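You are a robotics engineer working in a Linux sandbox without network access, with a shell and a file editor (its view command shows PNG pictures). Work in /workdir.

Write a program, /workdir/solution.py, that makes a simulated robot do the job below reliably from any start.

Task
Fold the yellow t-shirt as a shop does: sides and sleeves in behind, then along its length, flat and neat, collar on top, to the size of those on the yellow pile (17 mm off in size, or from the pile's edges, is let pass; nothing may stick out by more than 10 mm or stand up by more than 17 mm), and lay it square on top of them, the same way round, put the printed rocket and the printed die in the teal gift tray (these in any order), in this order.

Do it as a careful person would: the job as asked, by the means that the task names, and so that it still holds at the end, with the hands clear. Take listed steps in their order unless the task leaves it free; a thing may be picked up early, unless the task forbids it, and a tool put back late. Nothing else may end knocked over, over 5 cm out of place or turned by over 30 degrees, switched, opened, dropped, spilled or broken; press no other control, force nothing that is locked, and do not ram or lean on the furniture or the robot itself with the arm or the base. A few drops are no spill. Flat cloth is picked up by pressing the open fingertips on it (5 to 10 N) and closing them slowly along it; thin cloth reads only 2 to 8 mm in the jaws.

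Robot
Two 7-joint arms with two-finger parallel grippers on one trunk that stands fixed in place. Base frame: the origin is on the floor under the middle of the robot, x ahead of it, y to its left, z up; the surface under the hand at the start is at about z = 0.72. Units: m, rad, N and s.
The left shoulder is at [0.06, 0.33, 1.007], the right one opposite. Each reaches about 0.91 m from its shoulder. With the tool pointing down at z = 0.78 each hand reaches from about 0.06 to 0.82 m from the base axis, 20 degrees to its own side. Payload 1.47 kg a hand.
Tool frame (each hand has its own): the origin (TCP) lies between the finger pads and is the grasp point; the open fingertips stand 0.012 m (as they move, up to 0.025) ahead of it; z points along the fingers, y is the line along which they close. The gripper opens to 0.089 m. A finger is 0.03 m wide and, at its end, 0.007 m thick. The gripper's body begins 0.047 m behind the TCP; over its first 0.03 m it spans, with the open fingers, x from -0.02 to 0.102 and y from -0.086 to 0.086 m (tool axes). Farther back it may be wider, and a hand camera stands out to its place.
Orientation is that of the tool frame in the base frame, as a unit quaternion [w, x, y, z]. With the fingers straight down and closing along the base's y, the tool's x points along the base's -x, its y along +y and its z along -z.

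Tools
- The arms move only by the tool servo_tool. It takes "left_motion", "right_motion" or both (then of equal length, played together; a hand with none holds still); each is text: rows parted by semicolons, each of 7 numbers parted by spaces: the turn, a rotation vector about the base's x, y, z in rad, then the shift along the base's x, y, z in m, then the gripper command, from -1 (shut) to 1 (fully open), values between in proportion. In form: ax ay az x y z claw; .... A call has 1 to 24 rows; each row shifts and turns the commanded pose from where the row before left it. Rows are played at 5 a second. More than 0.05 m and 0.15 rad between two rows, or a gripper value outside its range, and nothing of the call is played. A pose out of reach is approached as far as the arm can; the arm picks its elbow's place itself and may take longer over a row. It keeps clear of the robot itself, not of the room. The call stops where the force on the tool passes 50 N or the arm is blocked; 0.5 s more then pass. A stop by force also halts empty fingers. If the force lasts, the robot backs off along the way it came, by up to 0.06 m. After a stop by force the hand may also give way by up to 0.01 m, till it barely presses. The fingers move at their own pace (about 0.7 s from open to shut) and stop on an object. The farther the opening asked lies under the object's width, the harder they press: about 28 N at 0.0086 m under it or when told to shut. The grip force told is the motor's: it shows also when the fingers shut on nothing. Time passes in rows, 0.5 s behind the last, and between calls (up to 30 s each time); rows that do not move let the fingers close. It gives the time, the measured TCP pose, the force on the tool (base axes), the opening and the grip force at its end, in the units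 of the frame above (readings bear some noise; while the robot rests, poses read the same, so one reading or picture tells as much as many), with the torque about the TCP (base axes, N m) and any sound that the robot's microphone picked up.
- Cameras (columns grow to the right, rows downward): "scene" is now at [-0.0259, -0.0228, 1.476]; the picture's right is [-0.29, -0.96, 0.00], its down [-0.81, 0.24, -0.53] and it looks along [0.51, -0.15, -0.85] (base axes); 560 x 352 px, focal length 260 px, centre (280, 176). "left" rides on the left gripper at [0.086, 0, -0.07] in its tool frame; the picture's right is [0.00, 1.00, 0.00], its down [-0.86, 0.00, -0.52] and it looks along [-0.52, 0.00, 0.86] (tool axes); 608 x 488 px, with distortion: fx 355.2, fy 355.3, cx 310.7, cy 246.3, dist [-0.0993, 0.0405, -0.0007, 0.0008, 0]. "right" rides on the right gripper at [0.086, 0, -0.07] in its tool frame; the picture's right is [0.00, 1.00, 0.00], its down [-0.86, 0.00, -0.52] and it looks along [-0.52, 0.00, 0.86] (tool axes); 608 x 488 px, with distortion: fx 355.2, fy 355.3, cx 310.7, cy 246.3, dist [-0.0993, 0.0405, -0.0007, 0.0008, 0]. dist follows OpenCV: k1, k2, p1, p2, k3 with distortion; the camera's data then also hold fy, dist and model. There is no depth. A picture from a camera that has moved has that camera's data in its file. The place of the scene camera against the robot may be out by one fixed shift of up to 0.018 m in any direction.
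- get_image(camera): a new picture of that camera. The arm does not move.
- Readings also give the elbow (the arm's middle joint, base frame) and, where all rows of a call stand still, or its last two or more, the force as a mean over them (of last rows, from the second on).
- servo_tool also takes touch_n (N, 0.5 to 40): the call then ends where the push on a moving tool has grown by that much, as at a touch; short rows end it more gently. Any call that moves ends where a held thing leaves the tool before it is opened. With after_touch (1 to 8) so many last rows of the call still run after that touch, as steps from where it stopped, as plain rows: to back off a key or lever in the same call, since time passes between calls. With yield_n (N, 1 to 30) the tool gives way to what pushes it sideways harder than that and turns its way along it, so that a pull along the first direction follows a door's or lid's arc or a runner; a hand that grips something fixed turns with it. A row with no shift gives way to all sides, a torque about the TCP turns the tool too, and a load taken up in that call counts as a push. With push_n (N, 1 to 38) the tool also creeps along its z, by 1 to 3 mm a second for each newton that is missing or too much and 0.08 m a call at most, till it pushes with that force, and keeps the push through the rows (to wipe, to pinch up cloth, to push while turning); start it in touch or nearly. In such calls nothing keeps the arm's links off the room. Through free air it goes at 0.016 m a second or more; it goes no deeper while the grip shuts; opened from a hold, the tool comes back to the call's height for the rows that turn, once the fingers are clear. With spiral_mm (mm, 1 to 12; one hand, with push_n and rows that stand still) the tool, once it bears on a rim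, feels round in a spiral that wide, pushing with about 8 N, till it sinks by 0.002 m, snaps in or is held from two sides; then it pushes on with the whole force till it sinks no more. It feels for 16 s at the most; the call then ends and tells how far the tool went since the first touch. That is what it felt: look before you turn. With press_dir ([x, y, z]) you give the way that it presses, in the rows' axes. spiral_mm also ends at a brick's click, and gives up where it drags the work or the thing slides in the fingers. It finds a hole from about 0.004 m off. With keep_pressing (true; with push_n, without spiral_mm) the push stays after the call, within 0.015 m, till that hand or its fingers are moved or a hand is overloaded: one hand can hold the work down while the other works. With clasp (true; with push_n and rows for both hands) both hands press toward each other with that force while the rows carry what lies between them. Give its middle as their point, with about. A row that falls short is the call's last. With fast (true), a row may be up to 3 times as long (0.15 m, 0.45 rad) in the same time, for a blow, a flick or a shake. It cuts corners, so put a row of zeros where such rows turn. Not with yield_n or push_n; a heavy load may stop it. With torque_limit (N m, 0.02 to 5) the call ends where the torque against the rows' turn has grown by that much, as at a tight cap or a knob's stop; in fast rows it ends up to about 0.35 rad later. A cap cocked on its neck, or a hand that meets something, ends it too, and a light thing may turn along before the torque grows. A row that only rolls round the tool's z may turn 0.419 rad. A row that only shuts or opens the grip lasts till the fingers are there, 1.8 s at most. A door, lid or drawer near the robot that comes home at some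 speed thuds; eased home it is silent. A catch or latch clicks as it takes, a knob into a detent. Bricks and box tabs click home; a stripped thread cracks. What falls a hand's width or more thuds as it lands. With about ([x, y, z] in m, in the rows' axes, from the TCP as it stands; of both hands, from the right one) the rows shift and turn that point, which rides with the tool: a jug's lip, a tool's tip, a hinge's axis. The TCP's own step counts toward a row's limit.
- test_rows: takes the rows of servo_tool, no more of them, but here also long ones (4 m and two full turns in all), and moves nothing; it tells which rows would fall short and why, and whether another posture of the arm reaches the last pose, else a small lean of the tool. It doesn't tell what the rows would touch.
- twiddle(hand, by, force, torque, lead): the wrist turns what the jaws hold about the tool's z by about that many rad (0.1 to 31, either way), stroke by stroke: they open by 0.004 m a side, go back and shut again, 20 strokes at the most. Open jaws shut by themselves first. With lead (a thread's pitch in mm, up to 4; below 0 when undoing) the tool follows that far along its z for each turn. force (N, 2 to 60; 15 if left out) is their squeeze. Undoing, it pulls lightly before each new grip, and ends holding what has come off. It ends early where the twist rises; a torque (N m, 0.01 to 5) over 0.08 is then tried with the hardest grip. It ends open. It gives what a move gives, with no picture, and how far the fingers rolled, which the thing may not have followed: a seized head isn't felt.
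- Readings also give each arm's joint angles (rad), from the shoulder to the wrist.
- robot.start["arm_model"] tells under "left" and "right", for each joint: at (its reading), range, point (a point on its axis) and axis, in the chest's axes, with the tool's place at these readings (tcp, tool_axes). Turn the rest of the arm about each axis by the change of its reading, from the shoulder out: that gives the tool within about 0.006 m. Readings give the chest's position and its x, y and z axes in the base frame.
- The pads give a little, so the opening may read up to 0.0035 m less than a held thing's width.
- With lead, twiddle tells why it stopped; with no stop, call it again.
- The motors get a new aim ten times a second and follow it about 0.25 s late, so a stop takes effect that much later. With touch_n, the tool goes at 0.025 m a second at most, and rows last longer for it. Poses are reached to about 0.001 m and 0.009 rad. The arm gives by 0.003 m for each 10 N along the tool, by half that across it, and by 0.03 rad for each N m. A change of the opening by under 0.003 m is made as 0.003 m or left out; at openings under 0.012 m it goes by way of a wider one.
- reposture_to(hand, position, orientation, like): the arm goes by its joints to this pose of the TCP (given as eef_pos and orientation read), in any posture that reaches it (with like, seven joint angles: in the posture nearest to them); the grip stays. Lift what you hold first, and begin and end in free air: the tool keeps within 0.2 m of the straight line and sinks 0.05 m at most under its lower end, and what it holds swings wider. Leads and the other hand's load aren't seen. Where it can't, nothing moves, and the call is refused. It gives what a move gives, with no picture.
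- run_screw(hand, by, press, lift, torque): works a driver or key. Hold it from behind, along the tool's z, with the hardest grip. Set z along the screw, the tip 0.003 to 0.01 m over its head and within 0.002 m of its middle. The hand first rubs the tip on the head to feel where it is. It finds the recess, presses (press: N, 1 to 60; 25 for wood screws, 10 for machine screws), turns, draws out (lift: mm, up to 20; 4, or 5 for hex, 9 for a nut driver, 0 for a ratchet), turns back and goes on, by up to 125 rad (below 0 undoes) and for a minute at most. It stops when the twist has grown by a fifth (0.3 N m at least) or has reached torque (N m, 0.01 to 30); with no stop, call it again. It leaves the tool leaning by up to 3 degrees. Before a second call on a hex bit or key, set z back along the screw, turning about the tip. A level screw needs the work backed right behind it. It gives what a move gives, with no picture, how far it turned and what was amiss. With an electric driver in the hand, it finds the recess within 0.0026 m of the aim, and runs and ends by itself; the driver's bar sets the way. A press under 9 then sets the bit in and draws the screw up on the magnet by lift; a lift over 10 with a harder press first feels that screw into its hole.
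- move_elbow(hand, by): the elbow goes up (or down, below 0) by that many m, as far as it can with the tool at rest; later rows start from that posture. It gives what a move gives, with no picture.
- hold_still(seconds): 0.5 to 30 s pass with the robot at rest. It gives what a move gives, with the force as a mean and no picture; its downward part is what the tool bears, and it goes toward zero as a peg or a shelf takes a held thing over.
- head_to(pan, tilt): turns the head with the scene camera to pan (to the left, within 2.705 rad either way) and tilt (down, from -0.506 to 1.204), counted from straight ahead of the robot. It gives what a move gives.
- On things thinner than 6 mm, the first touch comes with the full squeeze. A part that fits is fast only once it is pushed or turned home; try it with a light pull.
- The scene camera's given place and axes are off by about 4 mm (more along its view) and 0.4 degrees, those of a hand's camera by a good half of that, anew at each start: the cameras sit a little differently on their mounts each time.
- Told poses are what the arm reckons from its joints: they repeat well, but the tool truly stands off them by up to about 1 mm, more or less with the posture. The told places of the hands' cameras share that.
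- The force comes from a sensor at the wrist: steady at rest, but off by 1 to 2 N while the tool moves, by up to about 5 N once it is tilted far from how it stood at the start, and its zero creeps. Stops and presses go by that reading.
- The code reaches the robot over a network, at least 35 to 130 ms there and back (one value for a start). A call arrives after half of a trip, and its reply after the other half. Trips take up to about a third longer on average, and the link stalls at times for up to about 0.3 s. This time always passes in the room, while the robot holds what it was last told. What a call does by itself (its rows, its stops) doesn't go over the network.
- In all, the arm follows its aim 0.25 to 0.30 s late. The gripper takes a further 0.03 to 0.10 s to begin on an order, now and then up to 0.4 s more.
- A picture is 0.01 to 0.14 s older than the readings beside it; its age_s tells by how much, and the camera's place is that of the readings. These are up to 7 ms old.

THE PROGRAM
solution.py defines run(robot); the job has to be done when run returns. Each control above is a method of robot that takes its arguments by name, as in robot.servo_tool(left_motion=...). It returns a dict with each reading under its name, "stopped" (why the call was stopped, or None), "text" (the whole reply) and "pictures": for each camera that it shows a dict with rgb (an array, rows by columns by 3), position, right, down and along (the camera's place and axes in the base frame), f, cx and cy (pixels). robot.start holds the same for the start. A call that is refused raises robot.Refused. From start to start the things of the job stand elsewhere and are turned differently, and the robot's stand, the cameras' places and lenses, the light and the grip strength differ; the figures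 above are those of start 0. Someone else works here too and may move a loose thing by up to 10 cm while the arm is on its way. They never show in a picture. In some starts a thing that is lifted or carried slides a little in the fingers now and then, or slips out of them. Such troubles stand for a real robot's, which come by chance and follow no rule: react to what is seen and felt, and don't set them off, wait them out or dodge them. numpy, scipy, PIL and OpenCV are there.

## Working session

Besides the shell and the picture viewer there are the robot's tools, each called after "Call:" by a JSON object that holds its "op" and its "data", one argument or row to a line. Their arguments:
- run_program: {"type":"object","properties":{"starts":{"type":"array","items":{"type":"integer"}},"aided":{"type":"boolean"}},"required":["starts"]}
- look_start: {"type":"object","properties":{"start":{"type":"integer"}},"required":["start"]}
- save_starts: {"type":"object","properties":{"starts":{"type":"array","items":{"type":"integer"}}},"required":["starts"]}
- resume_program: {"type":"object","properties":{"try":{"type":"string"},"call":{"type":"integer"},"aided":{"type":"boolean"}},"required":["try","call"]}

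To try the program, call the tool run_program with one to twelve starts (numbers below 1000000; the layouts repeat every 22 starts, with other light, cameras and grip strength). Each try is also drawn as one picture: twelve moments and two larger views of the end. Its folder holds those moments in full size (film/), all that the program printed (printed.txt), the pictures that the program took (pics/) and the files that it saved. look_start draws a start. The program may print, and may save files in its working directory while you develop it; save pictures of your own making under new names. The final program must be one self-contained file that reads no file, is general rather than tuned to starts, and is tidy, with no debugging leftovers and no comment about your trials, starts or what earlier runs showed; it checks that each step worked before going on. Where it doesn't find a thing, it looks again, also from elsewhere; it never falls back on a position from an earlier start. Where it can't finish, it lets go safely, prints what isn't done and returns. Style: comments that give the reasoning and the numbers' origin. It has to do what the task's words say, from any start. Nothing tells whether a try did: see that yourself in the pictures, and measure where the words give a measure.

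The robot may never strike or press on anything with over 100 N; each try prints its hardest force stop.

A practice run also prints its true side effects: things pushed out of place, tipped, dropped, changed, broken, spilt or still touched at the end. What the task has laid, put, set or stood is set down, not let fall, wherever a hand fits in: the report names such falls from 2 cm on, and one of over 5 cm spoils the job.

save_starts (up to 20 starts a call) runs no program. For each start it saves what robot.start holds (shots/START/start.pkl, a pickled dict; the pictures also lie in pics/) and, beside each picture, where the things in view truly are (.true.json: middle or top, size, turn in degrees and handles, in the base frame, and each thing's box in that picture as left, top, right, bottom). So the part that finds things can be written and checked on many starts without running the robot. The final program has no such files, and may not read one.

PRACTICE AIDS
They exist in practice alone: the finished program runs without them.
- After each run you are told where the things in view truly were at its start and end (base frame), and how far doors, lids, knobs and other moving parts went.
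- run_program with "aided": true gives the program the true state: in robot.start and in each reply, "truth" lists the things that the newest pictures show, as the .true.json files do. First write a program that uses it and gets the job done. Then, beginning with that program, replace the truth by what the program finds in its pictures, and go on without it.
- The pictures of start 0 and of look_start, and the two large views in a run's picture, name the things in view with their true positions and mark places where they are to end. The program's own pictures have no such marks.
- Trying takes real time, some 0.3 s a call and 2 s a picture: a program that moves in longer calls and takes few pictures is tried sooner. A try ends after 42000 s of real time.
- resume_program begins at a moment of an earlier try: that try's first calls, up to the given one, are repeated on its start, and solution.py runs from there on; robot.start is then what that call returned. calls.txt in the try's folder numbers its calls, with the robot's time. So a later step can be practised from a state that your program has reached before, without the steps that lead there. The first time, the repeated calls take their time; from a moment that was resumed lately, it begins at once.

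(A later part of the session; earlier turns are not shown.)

View /workdir/tmp/o.png

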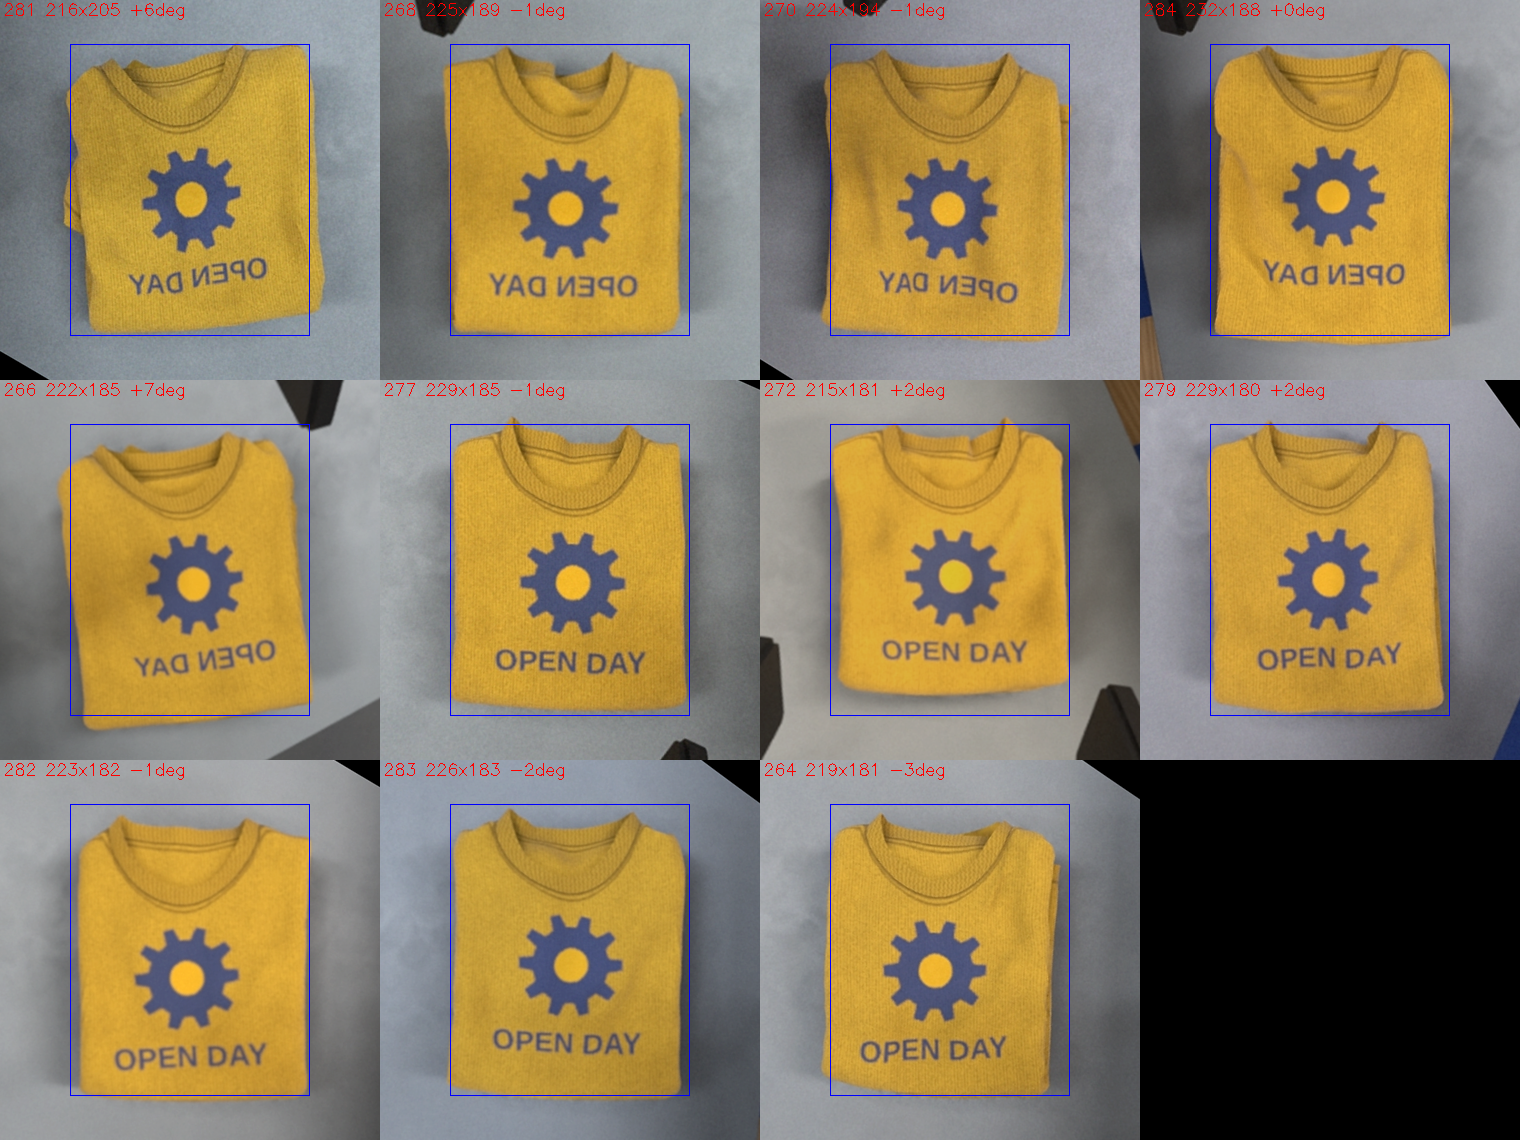

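```bash
cd /workdir; ls; ls src tmp | head -150; wc -l src/*.py
```

```text
__pycache__
lib0.py
lib1.py
mk.sh
pics
runs
shots
solution.py
src
start0
tmp
vis1.py
src:
a_rig.py
b_vision.py
c_steps.py
dry.py
dry2.py
dry3.py
dry4.py
exp.py
harness.py
var.py

tmp:
a.png
arms.py
b.png
bench.py
bench2.py
c_steps_r011.py
c_steps_r013.py
c_steps_r014.py
c_steps_r017.py
c_steps_r018.py
callno.py
cat.py
det.py
det2.py
edge_test.py
edge_view.py
edit19.py
edit19b.py
edit20.py
edit21.py
edit23.py
edit23b.py
edit24.py
edit25.py
endm.py
fin.py
fin19.png
fin2.py
final.py
fing.py
geo.py
hem.py
hm.py
lat.py
left.py
left2.py
lies.py
lies2.py
lint.py
m.py
m0.png
m18.png
m9.png
main.py
main_r007.py
mark.py
mock.py
mock_start1
mock_start114
mock_start145
mock_start193
mock_start2
mock_start20
mock_start220
mock_start223
mock_start37
mock_start38
mock_start56
mock_start89
mont.py
mont2.py
o.png
o2.png
op3.py
op3b.py
op3h.py
outl.py
ov.py
pf.py
pin.py
pk.py
pk4.py
plan_test.py
push_sim.py
s1.png
s2.png
sF.png
sN.png
slv.py
sol_r009.py
src_r019
src_r021
src_r023
src_r026
stg.py
sumry.py
t.png
t026.txt
t7.py
tab.py
tv.py
wid.py
x10.py
  300 src/a_rig.py
  242 src/b_vision.py
  986 src/c_steps.py
   40 src/dry.py
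   31 src/dry2.py
   40 src/dry3.py
   33 src/dry4.py
   46 src/exp.py
   67 src/harness.py
    0 src/var.py
 1785 total
```

```bash
cd /workdir; cat src/c_steps.py
```

```text
# -------------------------------------------------------------------------------- the table

# The shirt is 0.332 wide and 0.443 long, up to the collar's tips, which stand 0.015 beyond the
# shoulders. Those on the pile are 0.189 by 0.229 at the most, and the two are 0.042 high.
PILE_WIDTH, PILE_LENGTH, PILE_TOP = 0.189, 0.229, 0.042
LAID_TOP = PILE_TOP + 0.012 # where the outline of a third shirt on the pile lies
WIDTH = 0.177               # between the side folds; their curl adds 8 mm
LAYER = 0.0009              # what one layer of the shirt adds to the jaws' opening
ROOM = {'pile': 0.025, 'die': 0.035, 'tray': 0.035, 'rocket': 0.06}     # kept free round the cloth


class Layout:
    """Where everything lies, from four pictures by the hands' cameras."""

    def __init__(self, rig):
        for height, aside in ((0.52, 0.33), (0.56, 0.24), (0.48, 0.42)):
            shots = []
            for x, tilt in ((0.48, 0.2), (0.66, 0.5)):
                rig.travel({hand: camera_pose(hand, vec(x, aside * np.sign(SHOULDER[hand][1])), height, 0, tilt)
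                            for hand in HANDS})
                shots += [rig.picture(hand) for hand in HANDS]
            if self.take_from(shots) and self.pile.mean(0)[1] > 0:
                rig.set_mirror(-int(rig.mirror[1]))
                for shot in shots:
                    shot.update({name: shot[name] * (1, -1, 1) for name in ('position', 'right', 'down', 'along')})
            if self.take_from(shots):
                break
        else:
            raise Trouble('the spread shirt and the pile were not both found')
        # The cloth has to be kept clear of the small things, so none of them may stay unseen.
        for name, outline in self.things.items():
            if outline is None:
                self.things[name] = find(rig, name)

    def take_from(self, shots):
        outlines = sorted(yellow_map(shots, 0.004), key=area_of, reverse=True)
        # Spread out, the shirt covers four times what a folded one does.
        if len(outlines) < 2 or not 0.015 < area_of(outlines[1]) < 0.5 * area_of(outlines[0]):
            return False
        self.shirt = FlatShirt(outlines[0])
        self.collar_inner = not self.shirt.collar_far       # the inner hand takes the near end
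        near = outlines[1].mean(0)
        self.pile = max(yellow_map(shots, PILE_TOP / 2), key=lambda outline: depth_inside(outline, near))
        self.things = {name: best_sighting(shots, name) for name in THINGS}
        self.edge = near_edge(shots, self.shirt.outline[:, 0].min())
        return True

    def obstacles(self):
        return {**self.things, 'pile': self.pile}

    def small_things(self):
        return np.concatenate(list(self.things.values()))


def find(rig, name, near=None):
    """A small thing's outline from close and straight above. Where it isn't, looks wider, then all over."""
    def look(xy, height):
        shot = rig.look(xy, height, INNER, azimuth(xy - SHOULDER[INNER]), 0.45)
        return best_sighting([shot], name)

    places = [] if near is None else [(near, 0.25), (near, 0.45)]
    places += [(vec(x, y), 0.45) for y in (0.12, 0.38, -0.1) for x in (0.66, 0.42)]
    for xy, height in places:
        outline = look(xy, height)
        for _ in range(3):
            if outline is None:
                break
            if height < 0.3 and norm(outline.mean(0) - xy) < 0.03:
                return outline
            xy, height = outline.mean(0), 0.25
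            outline = look(xy, height)
    raise Trouble(f'the {name} was not found')


def see_cloth(rig, near, height, camera, heading, tilt=0.35):
    """A picture of the cloth at that place, from the height `camera`, and its outline. Where it isn't,
    a wide look from higher up and nearer the robot's middle tells where to go."""
    shot = rig.look(near, camera, OUTER, heading, tilt)
    try:
        return shot, yellow_outline(shot, near, height)
    except Trouble:
        near = yellow_outline(rig.look((near + vec(0.45, -0.3)) / 2, 0.55), near, height, 0.25).mean(0)
    shot = rig.look(near, camera, OUTER, heading, tilt)
    return shot, yellow_outline(shot, near, height)


def strain(hand, xy, height=0.0):
    """By how much the place lies outside what the hand reaches with its fingers straight down."""
    distance = wrist_distance(hand, pose(xy, height, 0))
    return max(0.0, distance - WRIST_FARTHEST, WRIST_NEAREST + 0.02 - distance)


def plan_place(shape, obstacles, edge, collar_inner):
    """Where to lay the turned shirt: the middle of its fold line, and that line's way outward.

    `shape` is its outline, along and across that line. It must keep clear of the other things,
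    and lie so that the inner hand reaches the grips that follow.
    """
    cell, corner = 0.002, vec(-0.5, -0.3)
    free = cv2.fillPoly(np.ones((500, 500), np.uint8), [((shape - corner) / cell).astype(np.int32)], 0)
    clearance = cell * (cv2.distanceTransform(free, cv2.DIST_L2, 5) - cv2.distanceTransform(1 - free, cv2.DIST_L2, 5))
    inner_end = shape[:, 0].min()
    second_grip = shape[np.argmax(shape[:, 1])] if collar_inner else shape[np.argmax(shape @ (-1, 1))]

    def crowding(middle, along):
        total = 0.0
        for name, outline in obstacles.items():
            local = (outline[::3] - middle) @ np.stack([along, left_of(along)], 1)
            column, row = np.clip((local - corner) / cell, 0, 499).astype(int).T
            total += max(0.0, ROOM[name] - clearance[row, column].min())
        return total

    def cost(place):
        middle, along = place

        def at(s, t):
            return middle + along * s + left_of(along) * t
        overhang = max(0.0, edge + 0.035 - at(inner_end, 0)[0], edge + 0.035 - at(-inner_end, 0)[0])
        return (20 * (crowding(middle, along) + overhang)
                + strain(INNER, at(*second_grip)) + strain(INNER, at(0, WIDTH - 0.02))
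                + strain(OUTER, at(-inner_end, -0.04)) + strain(OUTER, at(0, 0.02))
                + 0.4 * abs(at(inner_end, WIDTH / 2)[1] - 0.04) + 0.06 * abs(along[0]) + 0.1 * abs(middle[0] - 0.35))

    return min(((vec(x, y), unit(np.radians(angle))) for x in np.arange(0.33, 0.42, 0.015)
                for y in np.arange(-0.34, -0.1, 0.008) for angle in range(-100, -74, 5)), key=cost)


# ------------------------------------------------------------------------------- pinching cloth

class Grip:
    """A pinch: one fingertip stays on the cloth at `anchor`, the other gathers `width` of cloth
    toward it, going the way `toward`. Where the anchor stands on `layers` of cloth and the gathering
    finger on the table, a tilt keeps both down."""

    def __init__(self, hand, anchor, toward, width, camera, layers=2, tilt=0.0):
        self.hand, self.anchor, self.toward, self.camera = hand, anchor, toward, camera
        self.width, self.layers, self.tilt = min(width, OPEN - 0.003), layers, tilt
        q = self.closed_by(0)
        q[3] = yaw_for(hand, q[:2], camera)
        # Leaning along the fingertips' edge keeps both of them on the cloth. It starts 3 mm clear.
        self.pose = within_reach(hand, q, left_of(toward))
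        self.pose[2] += 0.003 + FINGER_WIDTH / 2 * abs(self.pose[4:6] @ left_of(toward))

    def greater(self):
        """A grip that starts farther out and ends deeper in, for a layer that this one missed."""
        return Grip(self.hand, self.anchor + 0.006 * self.toward, self.toward, self.width + 0.011, self.camera,
                    self.layers, self.tilt)

    def closed_by(self, part):
        """The pose that rests on whichever finger meets something first."""
        width = self.width * (1 - part)
        gap, slope = width / np.cos(self.tilt), np.sin(self.tilt)
        height = max(self.layers * LAYER - gap / 2 * slope, (gap / 2 + FINGER_END) * slope)
        return pose(self.anchor - self.toward * width / 2, height - drawn_back(gap), 0, self.toward * self.tilt, gap)

    def closing(self, q):
        """The rows that shut the hand from q. The last two give the fingers time to come home."""
        return [shifted(q + self.closed_by(part) - self.closed_by(0), gap=self.closed_by(part)[6] * (part < 0.9))
                for part in (0.18, 0.36, 0.54, 0.72, 0.9, 0.93, 0.96)]


def edge_grip(hand, edge, inward, depth, camera, layers=2, tilt=0.1):
    """A grip on an edge: the gathering finger starts on the table, 12 mm off it, and takes all layers."""
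    return Grip(hand, edge + inward * depth, inward, depth + 0.012, camera, layers, tilt)


def beside(grip):
    """Where a hand waits for its grip: on its own side of it, and over everything on the table."""
    return shifted(grip.pose, (0, 0.1 * np.sign(SHOULDER[grip.hand][1])), height=0.14)


def hover(rig, *grips):
    rig.travel({grip.hand: beside(grip) for grip in grips})
    rig.move({grip.hand: [within_reach(grip.hand, shifted(grip.pose, height=0.11)), shifted(grip.pose, up=0.05)]
              for grip in grips})
    rig.aim_at_measured(*(grip.hand for grip in grips))


def pinch(rig, *grips, wanted=1, fewest=1):
    """Presses with 7 N, closes slowly and lifts a little. A hand whose opening tells of fewer layers
    than wanted lays them back and tries again; the third time, the fewest will do."""
    grips = {grip.hand: grip for grip in grips}
    for layers in (wanted, wanted, fewest):
        rig.move({hand: grip.pose for hand, grip in grips.items()}, step=0.03)
        # The hands go no deeper while they shut, so the press has to be there first.
        for _ in range(5):
            rig.move({hand: shifted(rig.aim[hand], up=-0.0005) for hand in grips}, rows=3, push_n=7)
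            if all(rig.read(hand, 'contact_force')[2] > 4 for hand in grips):
                break
        rig.move({hand: grip.closing(rig.aim[hand]) for hand, grip in grips.items()}, push_n=7)
        rig.move({hand: shifted(rig.aim[hand], up=0.025) for hand in grips}, step=0.015)
        grips = {hand: grip.greater() for hand, grip in grips.items() if not rig.holds(hand, layers * LAYER)}
        if not grips:
            return
        rig.move({hand: shifted(rig.aim[hand], -0.008 * grip.toward, up=-0.012) for hand, grip in grips.items()},
                 step=0.015)
        let_go(rig, {hand: -grip.toward for hand, grip in grips.items()}, rise=False)
        rig.move({hand: shifted(grip.pose, up=0.05) for hand, grip in grips.items()}, rows=2)
    put_down(rig)
    raise Missed('a pinch did not take the cloth')


def take_corners(rig, outline, ahead, depth, cameras, layers, lean, drawn=0.0, **counts):
    """Pinches both corners of the end from which the cloth goes `ahead`, `depth` from its very tip.

    A fingertip that isn't flat on the table rides over the lowest layers. Side by side the hands can't
    both stand upright, so they pinch in turn, and the first leans out of the second's way. A deep first
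    pinch leaves the second corner `drawn` inward.
    """
    left = left_of(ahead)
    line = (outline @ ahead).min() + depth
    sides = span(outline, left, -line)
    grips = {}
    for hand, lane in ((INNER, sides[1] - 0.017), (OUTER, sides[0] + 0.017 + drawn)):   # the finger's full width on it
        edge = span(outline, ahead, lane, 0.009)[0]
        grips[hand] = edge_grip(hand, ahead * edge + left * lane, ahead, line - edge, cameras[hand], layers)
    rig.travel({INNER: beside(grips[INNER]), OUTER: shifted(beside(grips[OUTER]), -0.04 * left)})
    hover(rig, grips[INNER])
    pinch(rig, grips[INNER], **counts)
    rig.move({INNER: shifted(rig.aim[INNER], up=-0.005, lean=ahead * grips[INNER].tilt - left * lean)})
    hover(rig, grips[OUTER])
    pinch(rig, grips[OUTER], **counts)
    return Pair(rig)


def put_down(rig):
    """Lowers whatever is held till it touches or is just over the table, lets go and rises."""
    holding = [hand for hand in HANDS if rig.aim[hand][6] < LAYER]
    if holding:
        rig.move({hand: within_reach(hand, shifted(rig.aim[hand], height=0.012)) for hand in holding},
                 step=0.02, touch_n=4)
        rig.move({hand: shifted(rig.aim[hand], gap=min(OPEN, rig.read(hand, 'opening') + 0.02)) for hand in holding},
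                 rows=3)
    rig.rise(*HANDS)


def let_go(rig, ways, stroke=0.035, lift=0.02, gap=0.025, rise=True):
    """Opens to `gap` and draws off low, so that the finger behind strokes the pinched edge down."""
    paths = {}
    for hand, way in ways.items():
        # However wide the jaws open, that finger goes back no farther, and no higher, than at 25 mm.
        q, more = rig.aim[hand], (gap - 0.025) / 2
        opened = shifted(q, way * more, up=0.003 + more * (q[4:6] @ way) - drawn_back(gap), gap=gap)
        path = [q + (opened - q) * part for part in (1 / 3, 2 / 3, 1)]
        paths[hand] = [within_reach(hand, q) for q in path + [shifted(opened, way * stroke, up=lift - 0.003)]]
    with suppress(OutOfReach):      # the cloth is free, even if the stroke ends short
        rig.move(paths, step=0.022)
    if rise:
        rig.rise(*ways)


def carry(rig, paths, aside=None, **options):
    """Moves the hands with their cloth. Given `aside`, the inner hand gains reach by leaning that way only."""
    rig.move({hand: [within_reach(hand, q, aside if hand == INNER else None) for q in path]
              for hand, path in paths.items()}, **options)
    if not all(rig.holds(hand) for hand in paths):
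        raise Trouble('the cloth slipped from the fingers')


class Pair:
    """Both hands as one: they keep their distance, and their yaw against the line between them."""

    def __init__(self, rig):
        inner, outer = rig.aim[INNER], rig.aim[OUTER]
        self.middle, self.half = (inner[:2] + outer[:2]) / 2, norm(outer[:2] - inner[:2]) / 2
        self.angle = azimuth(outer[:2] - inner[:2])
        self.yaws = {INNER: inner[3], OUTER: outer[3]}

    def paths(self, *stations):
        """Each station: middle, height, angle of the line from the inner hand to the outer, lean, splay."""
        return {hand: [pose(middle + sign * self.half * unit(angle), height, self.yaws[hand] + wrap(angle - self.angle),
                            lean - sign * splay * unit(angle)) for middle, height, angle, lean, splay in stations]
                for hand, sign in ((INNER, -1), (OUTER, 1))}


NO_LEAN = vec(0, 0)


# ---------------------------------------------------------------------------------- the folds

def take_fold_line(rig, shirt, points):
    """Pinches the spread shirt at both points. If the far one is out of reach, or the arms would
    meet there, the inner hand first draws the shirt nearer by its own."""
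    def grip(hand, point):
        return Grip(hand, point - 0.02 * shirt.inward, -shirt.inward, 0.04, azimuth(shirt.axis))

    near = grip(INNER, points[INNER])
    rig.travel({OUTER: shifted(rig.parked(OUTER), (0, -0.1))})
    hover(rig, near)
    if not lies_there(rig.picture(INNER), 'yellow', shirt.outline, 0.004, points[INNER]):
        put_down(rig)
        raise Missed('the shirt does not lie where it was seen')
< truncated lines 294-707 >
    outline, (middle, ahead, length, _) = see_folded(rig, *box[:2])
    left, tip = left_of(ahead), (outline @ ahead).min()
    # Pinches on the open end lock every layer if they go well past the hem: it may lie 20 mm farther in
    # than it was laid. Jaws that are over 0.06 wide also keep the tilted hand's lower finger on the table.
    depth = COLLAR_PAST_HEM['hem on top'] + 0.046 if pile.collar[0] > 0 else COLLAR_PAST_HEM['collar on top'] + 0.032
    if pile.collar[0] < 0:
        # The hands will come close to the outer shoulder. Wound this way, its elbow gives way outward.
        rig.untwist(OUTER, 0.2, to=0.7)
    # Both cameras face outward: facing inward, the inner one would end under its forearm.
    cameras = dict.fromkeys(HANDS, azimuth(-left))
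    pair = take_corners(rig, outline, ahead, depth, cameras, 7, 0.38, drawn=0.003, wanted=5.7, fewest=3.5)
    pair.half += 0.002
    back = [(pair.middle + ahead * 0.025, 0.08, pair.angle, ahead * 0.2, SPLAY),
            (pair.middle - ahead * 0.012, 0.02, pair.angle, -ahead * 0.3, SPLAY)]

    def give_back(why):
        carry(rig, pair.paths(*back), step=0.025)
        let_go(rig, {hand: -ahead for hand in HANDS}, 0.06, 0.01, WIDE)
        raise Missed(why)

    carry(rig, pair.paths(back[0]), step=0.03)
    # The outer camera sees in under the lifted end. A missed shoulder shows there as 3 square cm or more.
    under = ahead * (tip + 0.0225) + left * (middle @ left)
    if yellow_area(rig.picture(OUTER), under, ahead, 0.045, PILE_WIDTH) > 1.2e-4:
        give_back('a layer of the folded shirt stayed on the table')

    # The hands get the same place on the pile as they have on the shirt. It comes to lie turned about its
    # fold by 2 degrees toward the inner hand, so they aim as far the other way.
    inward = left_of(pile.collar) * np.sign(pile.collar[0])
    aim = Pile(pile.middle + inward * ((pair.middle - middle) @ left - 0.004),
               unit(azimuth(pile.collar - 0.035 * inward)))
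    way = laying(aim, length, pair.middle @ ahead - tip, wrap(pair.angle - azimuth(-left)))
    over, clear = way[0][:2]
    lifted = pair.middle + ahead * 0.11
    rising = [(lifted, clear - 0.04, pair.angle, NO_LEAN, SPLAY),
              (lifted + 0.2 * (over - lifted), clear, pair.angle, NO_LEAN, SPLAY)]
    carry(rig, pair.paths(*rising, way[0]), step=0.03, aside=inward)
    # Seen slantwise from here, the print of a pile that nobody has moved is within 8 mm of its place.
    mark = print_of(rig.picture(OUTER), rectangle(pile.middle, pile.collar, PILE_LENGTH, PILE_WIDTH), PILE_TOP - 0.008)
    if mark is None or norm(mark - pile.mark) > 0.02:
        carry(rig, pair.paths(*rising[::-1]), step=0.03, aside=inward)
        give_back('the pile does not stand where it was seen')
    carry(rig, pair.paths(*way[1:3]), step=0.025, aside=inward)
    with suppress(OutOfReach):      # a shirt that is laid a little short is drawn into place afterwards
        carry(rig, pair.paths(*way[3:]), step=0.025, aside=inward)
    let_go(rig, {hand: pile.collar for hand in HANDS}, 0.06, 0.01, WIDE)    # deep pinches take a long, low stroke


def fingers_at(xy, way, gap, tilt=0.0):
    """The outer hand's pose with its jaws along `way` and its lower fingertip at height 0."""
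    camera = azimuth(left_of(way) * np.copysign(1, left_of(way) @ (1, -1)))     # not toward the shoulder
    height = (gap / 2 + FINGER_END) * np.sin(tilt) - drawn_back(gap)
    return pose(xy, height, yaw_for(OUTER, xy, camera), way * tilt, gap)


def press_along(rig, path, force):
    """Sets the outer hand on top of the pile in the first of these poses, and presses on through the others."""
    # Leaning along the fingertips' edge keeps both of them on the cloth.
    leaning = within_reach(OUTER, shifted(path[-1], up=PILE_TOP), unit(path[-1][3])) - shifted(path[-1], up=PILE_TOP)
    over = shifted(path[0] + leaning, up=PILE_TOP + 0.05)
    if rig.aim[OUTER][2] > over[2] + 0.03:
        rig.travel({OUTER: over, INNER: rig.parked(INNER)})
    rig.move({OUTER: over})
    rig.move({OUTER: shifted(over, up=-0.05)}, step=0.01, touch_n=force)
    if path[1:]:
        rig.move({OUTER: shifted(rig.aim[OUTER], up=-0.0005)}, rows=3, push_n=force)
        rig.move({OUTER: [rig.aim[OUTER] + q - path[0] for q in path[1:]]}, step=0.006, push_n=force)
    rig.move({OUTER: shifted(rig.aim[OUTER], height=path[-1][2] + PILE_TOP + 0.05)})


def centre_on_pile(rig, pile):
    """Where the shirt's print isn't over that of the shirt below, draws it there with both fingertips."""
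    mark = see_pile(rig, pile.middle, pile.collar, LAID_TOP).mark
    goal = pile.mark + 0.004 * pile.collar      # the new shirt has that much more cloth below its print
    if norm(goal - mark) > 0.007:               # two looks at one print differ by less
        way = unit(azimuth(goal - mark))
        # Cloth follows only a pull, so the fingers go on its leading side.
        press_along(rig, [fingers_at(xy + 0.05 * way, left_of(way), 0.08) for xy in (mark, goal)], 4)


def smooth_shoulders(rig, pile):
    """One fingertip holds the chest. As the jaws open, the other strokes the shoulder flat: 5 mm
    higher, it can't take the load and drag the shirt along."""
    for side in (left_of(pile.collar), -left_of(pile.collar)):
        start, way = pile.middle + pile.collar * 0.015 + side * 0.06, unit(azimuth(pile.collar + 0.12 * side))
        press_along(rig, [fingers_at(start + way * gap / 2, way, gap, np.arcsin(0.005 / (gap + FINGER_END)))
                          for gap in np.linspace(0.02, OPEN - 0.002, 10)], 6)


def pat_down(rig, pile):
    """Pats down the fold and the sleeves under the chest, four fingertip places across."""
    for ahead, aside in ((0.0, -0.022), (0.0, 0.022), (-0.085, 0.022), (-0.085, -0.022)):
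        xy = pile.middle + pile.collar * ahead + left_of(pile.collar) * aside
        press_along(rig, [fingers_at(xy, left_of(pile.collar), OPEN)], 8)


def tidy(rig, pile):
    """Makes the laid shirt neat."""
    for step in (centre_on_pile, smooth_shoulders, centre_on_pile, pat_down):
        try:
            step(rig, pile)
        except OutOfReach:      # the shirt is on the pile all the same, and is looked over afterwards
            rig.rise(OUTER)


def onto_pile(rig, layout, middle, along):
    """Brings shirt and pile together where both hands reach them, then puts the pile back."""
    outline, box = see_folded(rig, middle, -along)
    home = see_pile(rig, layout.pile.mean(0))
    path, station = plan_swing(box, home, layout.obstacles(), layout.edge)
    outline, box = see_folded(rig, *attempt(swing_round, rig, outline, box, path))
    things = layout.small_things()
    # The pile's middle stays well on the table.
    bounds = vec(layout.edge + 0.07, min(home.middle[1], -0.6) - 0.01)
    pile = home

    def fetch_and_lay():
        nonlocal pile
        pile = see_pile(rig, pile.middle, pile.collar)
        pile = slide_pile(rig, pile, station, np.concatenate([outline, things]), bounds, 0.017)
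        # Pushing may have shifted the shirts on each other; the print tells where the top one is.
        to_middle = home.middle - home.mark
        top = Pile(pile.mark + norm(to_middle) * unit(azimuth(to_middle) + azimuth(pile.collar) - azimuth(home.collar)),
                   pile.collar, mark=pile.mark)
        lay_on_pile(rig, box, top)
        tidy(rig, top)

    try:
        attempt(fetch_and_lay)
    except Trouble:
        put_down(rig)
        slide_pile(rig, see_pile(rig, pile.middle, pile.collar), home, things, bounds, 0.015)
        raise
    laid = see_pile(rig, pile.middle, pile.collar, LAID_TOP)
    back = slide_pile(rig, laid, home, things, bounds, 0.007, LAID_TOP)
    if max(laid.length - PILE_LENGTH, laid.width - PILE_WIDTH, norm(laid.mark - pile.mark)) > 0.03:
        raise Trouble('the shirt does not lie square on the pile')
    if norm(back.middle - home.middle) > 0.05:
        raise Trouble('the pile is not back in its place')


# ------------------------------------------------------------------------- the rocket and the die

TRAY_FLOOR, TRAY_RIM = 0.004, 0.03


def thickest_part(outline):
    """The middle of the greatest circle inside the outline: the rocket's body, without its fins."""
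    corner = outline.min(0) - 0.002
    mask = cv2.fillPoly(np.zeros((300, 300), np.uint8), [((outline - corner) / 0.0005).astype(np.int32)], 1)
    depth = cv2.distanceTransform(mask, cv2.DIST_L2, 5)
    rows, columns = np.nonzero(depth > 0.85 * depth.max())
    return corner + 0.0005 * vec(columns.mean(), rows.mean())


def plan_grip(name, outline, others):
    """The open hand's pose round the thing, and how wide that is between the fingers. The hand opens
    wide and takes it by the middle, unless something else leaves no room for that."""
    middle, axis, length, width = box_of(outline, unit(0))
    # The die measures 0.028. The rocket is 0.062 long, and its body is 0.024 thick.
    if name == 'die':
        height, holds = 0.008, [(middle, azimuth(axis) + i * PI / 2, 0.028) for i in range(4)]
    elif max(length, width) > 0.052:        # it lies on its side: take it across, else by nose and tail
        heading, body = azimuth(axis if length > width else left_of(axis)), thickest_part(outline)
        height, holds = 0.005, [(middle, heading + i * PI / 2, 0.062) if i % 2 else (body, heading + i * PI / 2, 0.024)
                                for i in range(4)]
    else:                                   # it stands: the fingertips stay above its fins
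        body = thickest_part(outline)
        height, holds = 0.022, [(body, i * PI / 6, 0.024) for i in range(12)]

    def cost(grip):
        xy, heading, size, spare, off = grip
        room = gap_to_box(others, xy, unit(heading), FINGER_WIDTH, size + spare + 2 * FINGER_END + 0.006)
        return (5 * max(0.0, 0.008 - room) + 0.002 * abs(wrap(heading - azimuth(xy - SHOULDER[INNER])))
                + 0.6 * size - 0.4 * spare + 1.5 * abs(off))

    grips = [(xy + unit(heading) * off, heading, size, spare, off)
             for xy, heading, size in holds for spare in (0.032, 0.016) for off in (0, -0.006, 0.006)]
    xy, heading, size, spare, _ = min(grips, key=cost)
    q = pose(xy, height, yaw_for(INNER, xy, heading), gap=min(OPEN, size + spare))
    q = within_reach(INNER, q, unit(heading))
    return shifted(q, up=FINGER_WIDTH / 2 * norm(q[4:6])), size


def put_in_tray(rig, name, outline, tray, other):
    """Carries the thing low over the table and sets it down in the half of the tray away from the other."""
    def carry_to(q):
        """Whatever is gripped reads over 0.02."""
        if rig.holds(INNER, 0.012):
            rig.move({INNER: q}, step=0.03)
        if not rig.holds(INNER, 0.012):
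            rig.move({INNER: shifted(rig.aim[INNER], up=0.03, gap=0.05)})
            raise Missed(f'the {name} is not in the fingers')

    grip, size = plan_grip(name, outline, np.concatenate([tray, other]))
    over = shifted(grip, height=0.085)
    rig.travel({INNER: over})
    rig.move({INNER: over})
    # Someone may have moved it while the hand was on its way.
    if not any(norm(seen.mean(0) - outline.mean(0)) < 0.015 for seen in sightings(rig.picture(INNER), name)):
        raise Missed(f'the {name} does not stand where it was seen')
    if rig.move({INNER: grip}, step=0.02, touch_n=5):
        raise Missed(f'the fingers met something on their way down to the {name}')
    rig.move({INNER: shifted(grip, gap=size + 0.008)})
    grip = shifted(grip, gap=0)
    rig.move({INNER: grip}, rows=4)
    width = rig.read(INNER, 'opening')

    # The tray is 0.14 by 0.10 inside; the thing keeps 8 mm from its end.
    middle, axis, length, breadth = box_of(tray, unit(0))
    axis = axis if length > breadth else left_of(axis)
    radius = np.linalg.norm(outline - grip[:2], axis=1).max()
    spot = middle - axis * min(0.036, 0.062 - radius) * np.sign((other.mean(0) - middle) @ axis)
    # The jaws open across the tray, where there is room for them.
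    heading = azimuth(axis * np.sign(axis @ (spot - SHOULDER[INNER])))
    turn = yaw_for(INNER, spot, heading) - grip[3]
    lean = unit(azimuth(grip[4:6]) + turn) * norm(grip[4:6])
    down = within_reach(INNER, shifted(grip, spot - grip[:2], up=TRAY_FLOOR, turn=turn, lean=lean), unit(heading))
    # The rocket goes first, so neither has to pass over anything higher than the rim, or can fall far.
    lift = TRAY_RIM + 0.015
    carry_to(shifted(grip, up=lift))
    carry_to(shifted(down, up=lift - TRAY_FLOOR))
    if not lies_there(rig.picture(INNER), 'tray', tray, TRAY_RIM / 2, spot):
        down = grip
        carry_to(shifted(down, up=lift))
    carry_to(shifted(down, up=0.02))
    rig.move({INNER: shifted(down, up=-0.006)}, step=0.005, touch_n=2.5)
    rig.move({INNER: shifted(rig.aim[INNER], up=0.001, gap=min(OPEN, width + 0.018))}, rows=4)
    rig.move({INNER: shifted(rig.aim[INNER], height=0.09)}, step=0.025)


def fill_tray(rig, layout):
    """Looks at all three things before each go, and ends when it sees both in the tray."""
    places = {name: outline.mean(0) for name, outline in layout.things.items()}
    why = 'it does not stay there'
    for _ in range(10):
        outlines = {name: find(rig, name, places[name]) for name in ('die', 'rocket', 'tray')}
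        places = {name: outline.mean(0) for name, outline in outlines.items()}
        outside = [name for name in ('rocket', 'die') if depth_inside(outlines['tray'], places[name]) < 0.012]
        if not outside:
            return
        name, other = ('rocket', 'die') if 'rocket' in outside else ('die', 'rocket')
        try:
            put_in_tray(rig, name, outlines[name], outlines['tray'], outlines[other])
            places[name] = rig.aim[INNER][:2]
        except Missed as missed:
            why = missed
    raise Trouble(f'the {name} was not seen in the tray: {why}')


# ------------------------------------------------------------------------------------ the job

def attempt(step, *arguments):
    """Gives a step that can be tried again three tries."""
    for _ in range(2):
        try:
            return step(*arguments)
        except Missed:
            continue
    return step(*arguments)


def run(robot):
    rig = Rig(robot)
    to_do = ['folding the shirt', 'laying it on the pile', 'putting the rocket and the die in the tray']
    try:
        layout, *place = attempt(turn_over, rig)
        for fold in (fold_second_side, fold_in_length):
            place = attempt(fold, rig, layout, *place)
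        to_do.pop(0)
        onto_pile(rig, layout, *place)
        to_do.pop(0)
        fill_tray(rig, layout)
    except Exception as trouble:        # whatever it was, nothing may be left hanging from the hands
        print(f'Not done: {", ".join(to_do)} ({trouble}).')
        try:
            put_down(rig)
        except (Trouble, robot.Refused) as stuck:
            print(f'The hands could not be cleared ({stuck}).')
```

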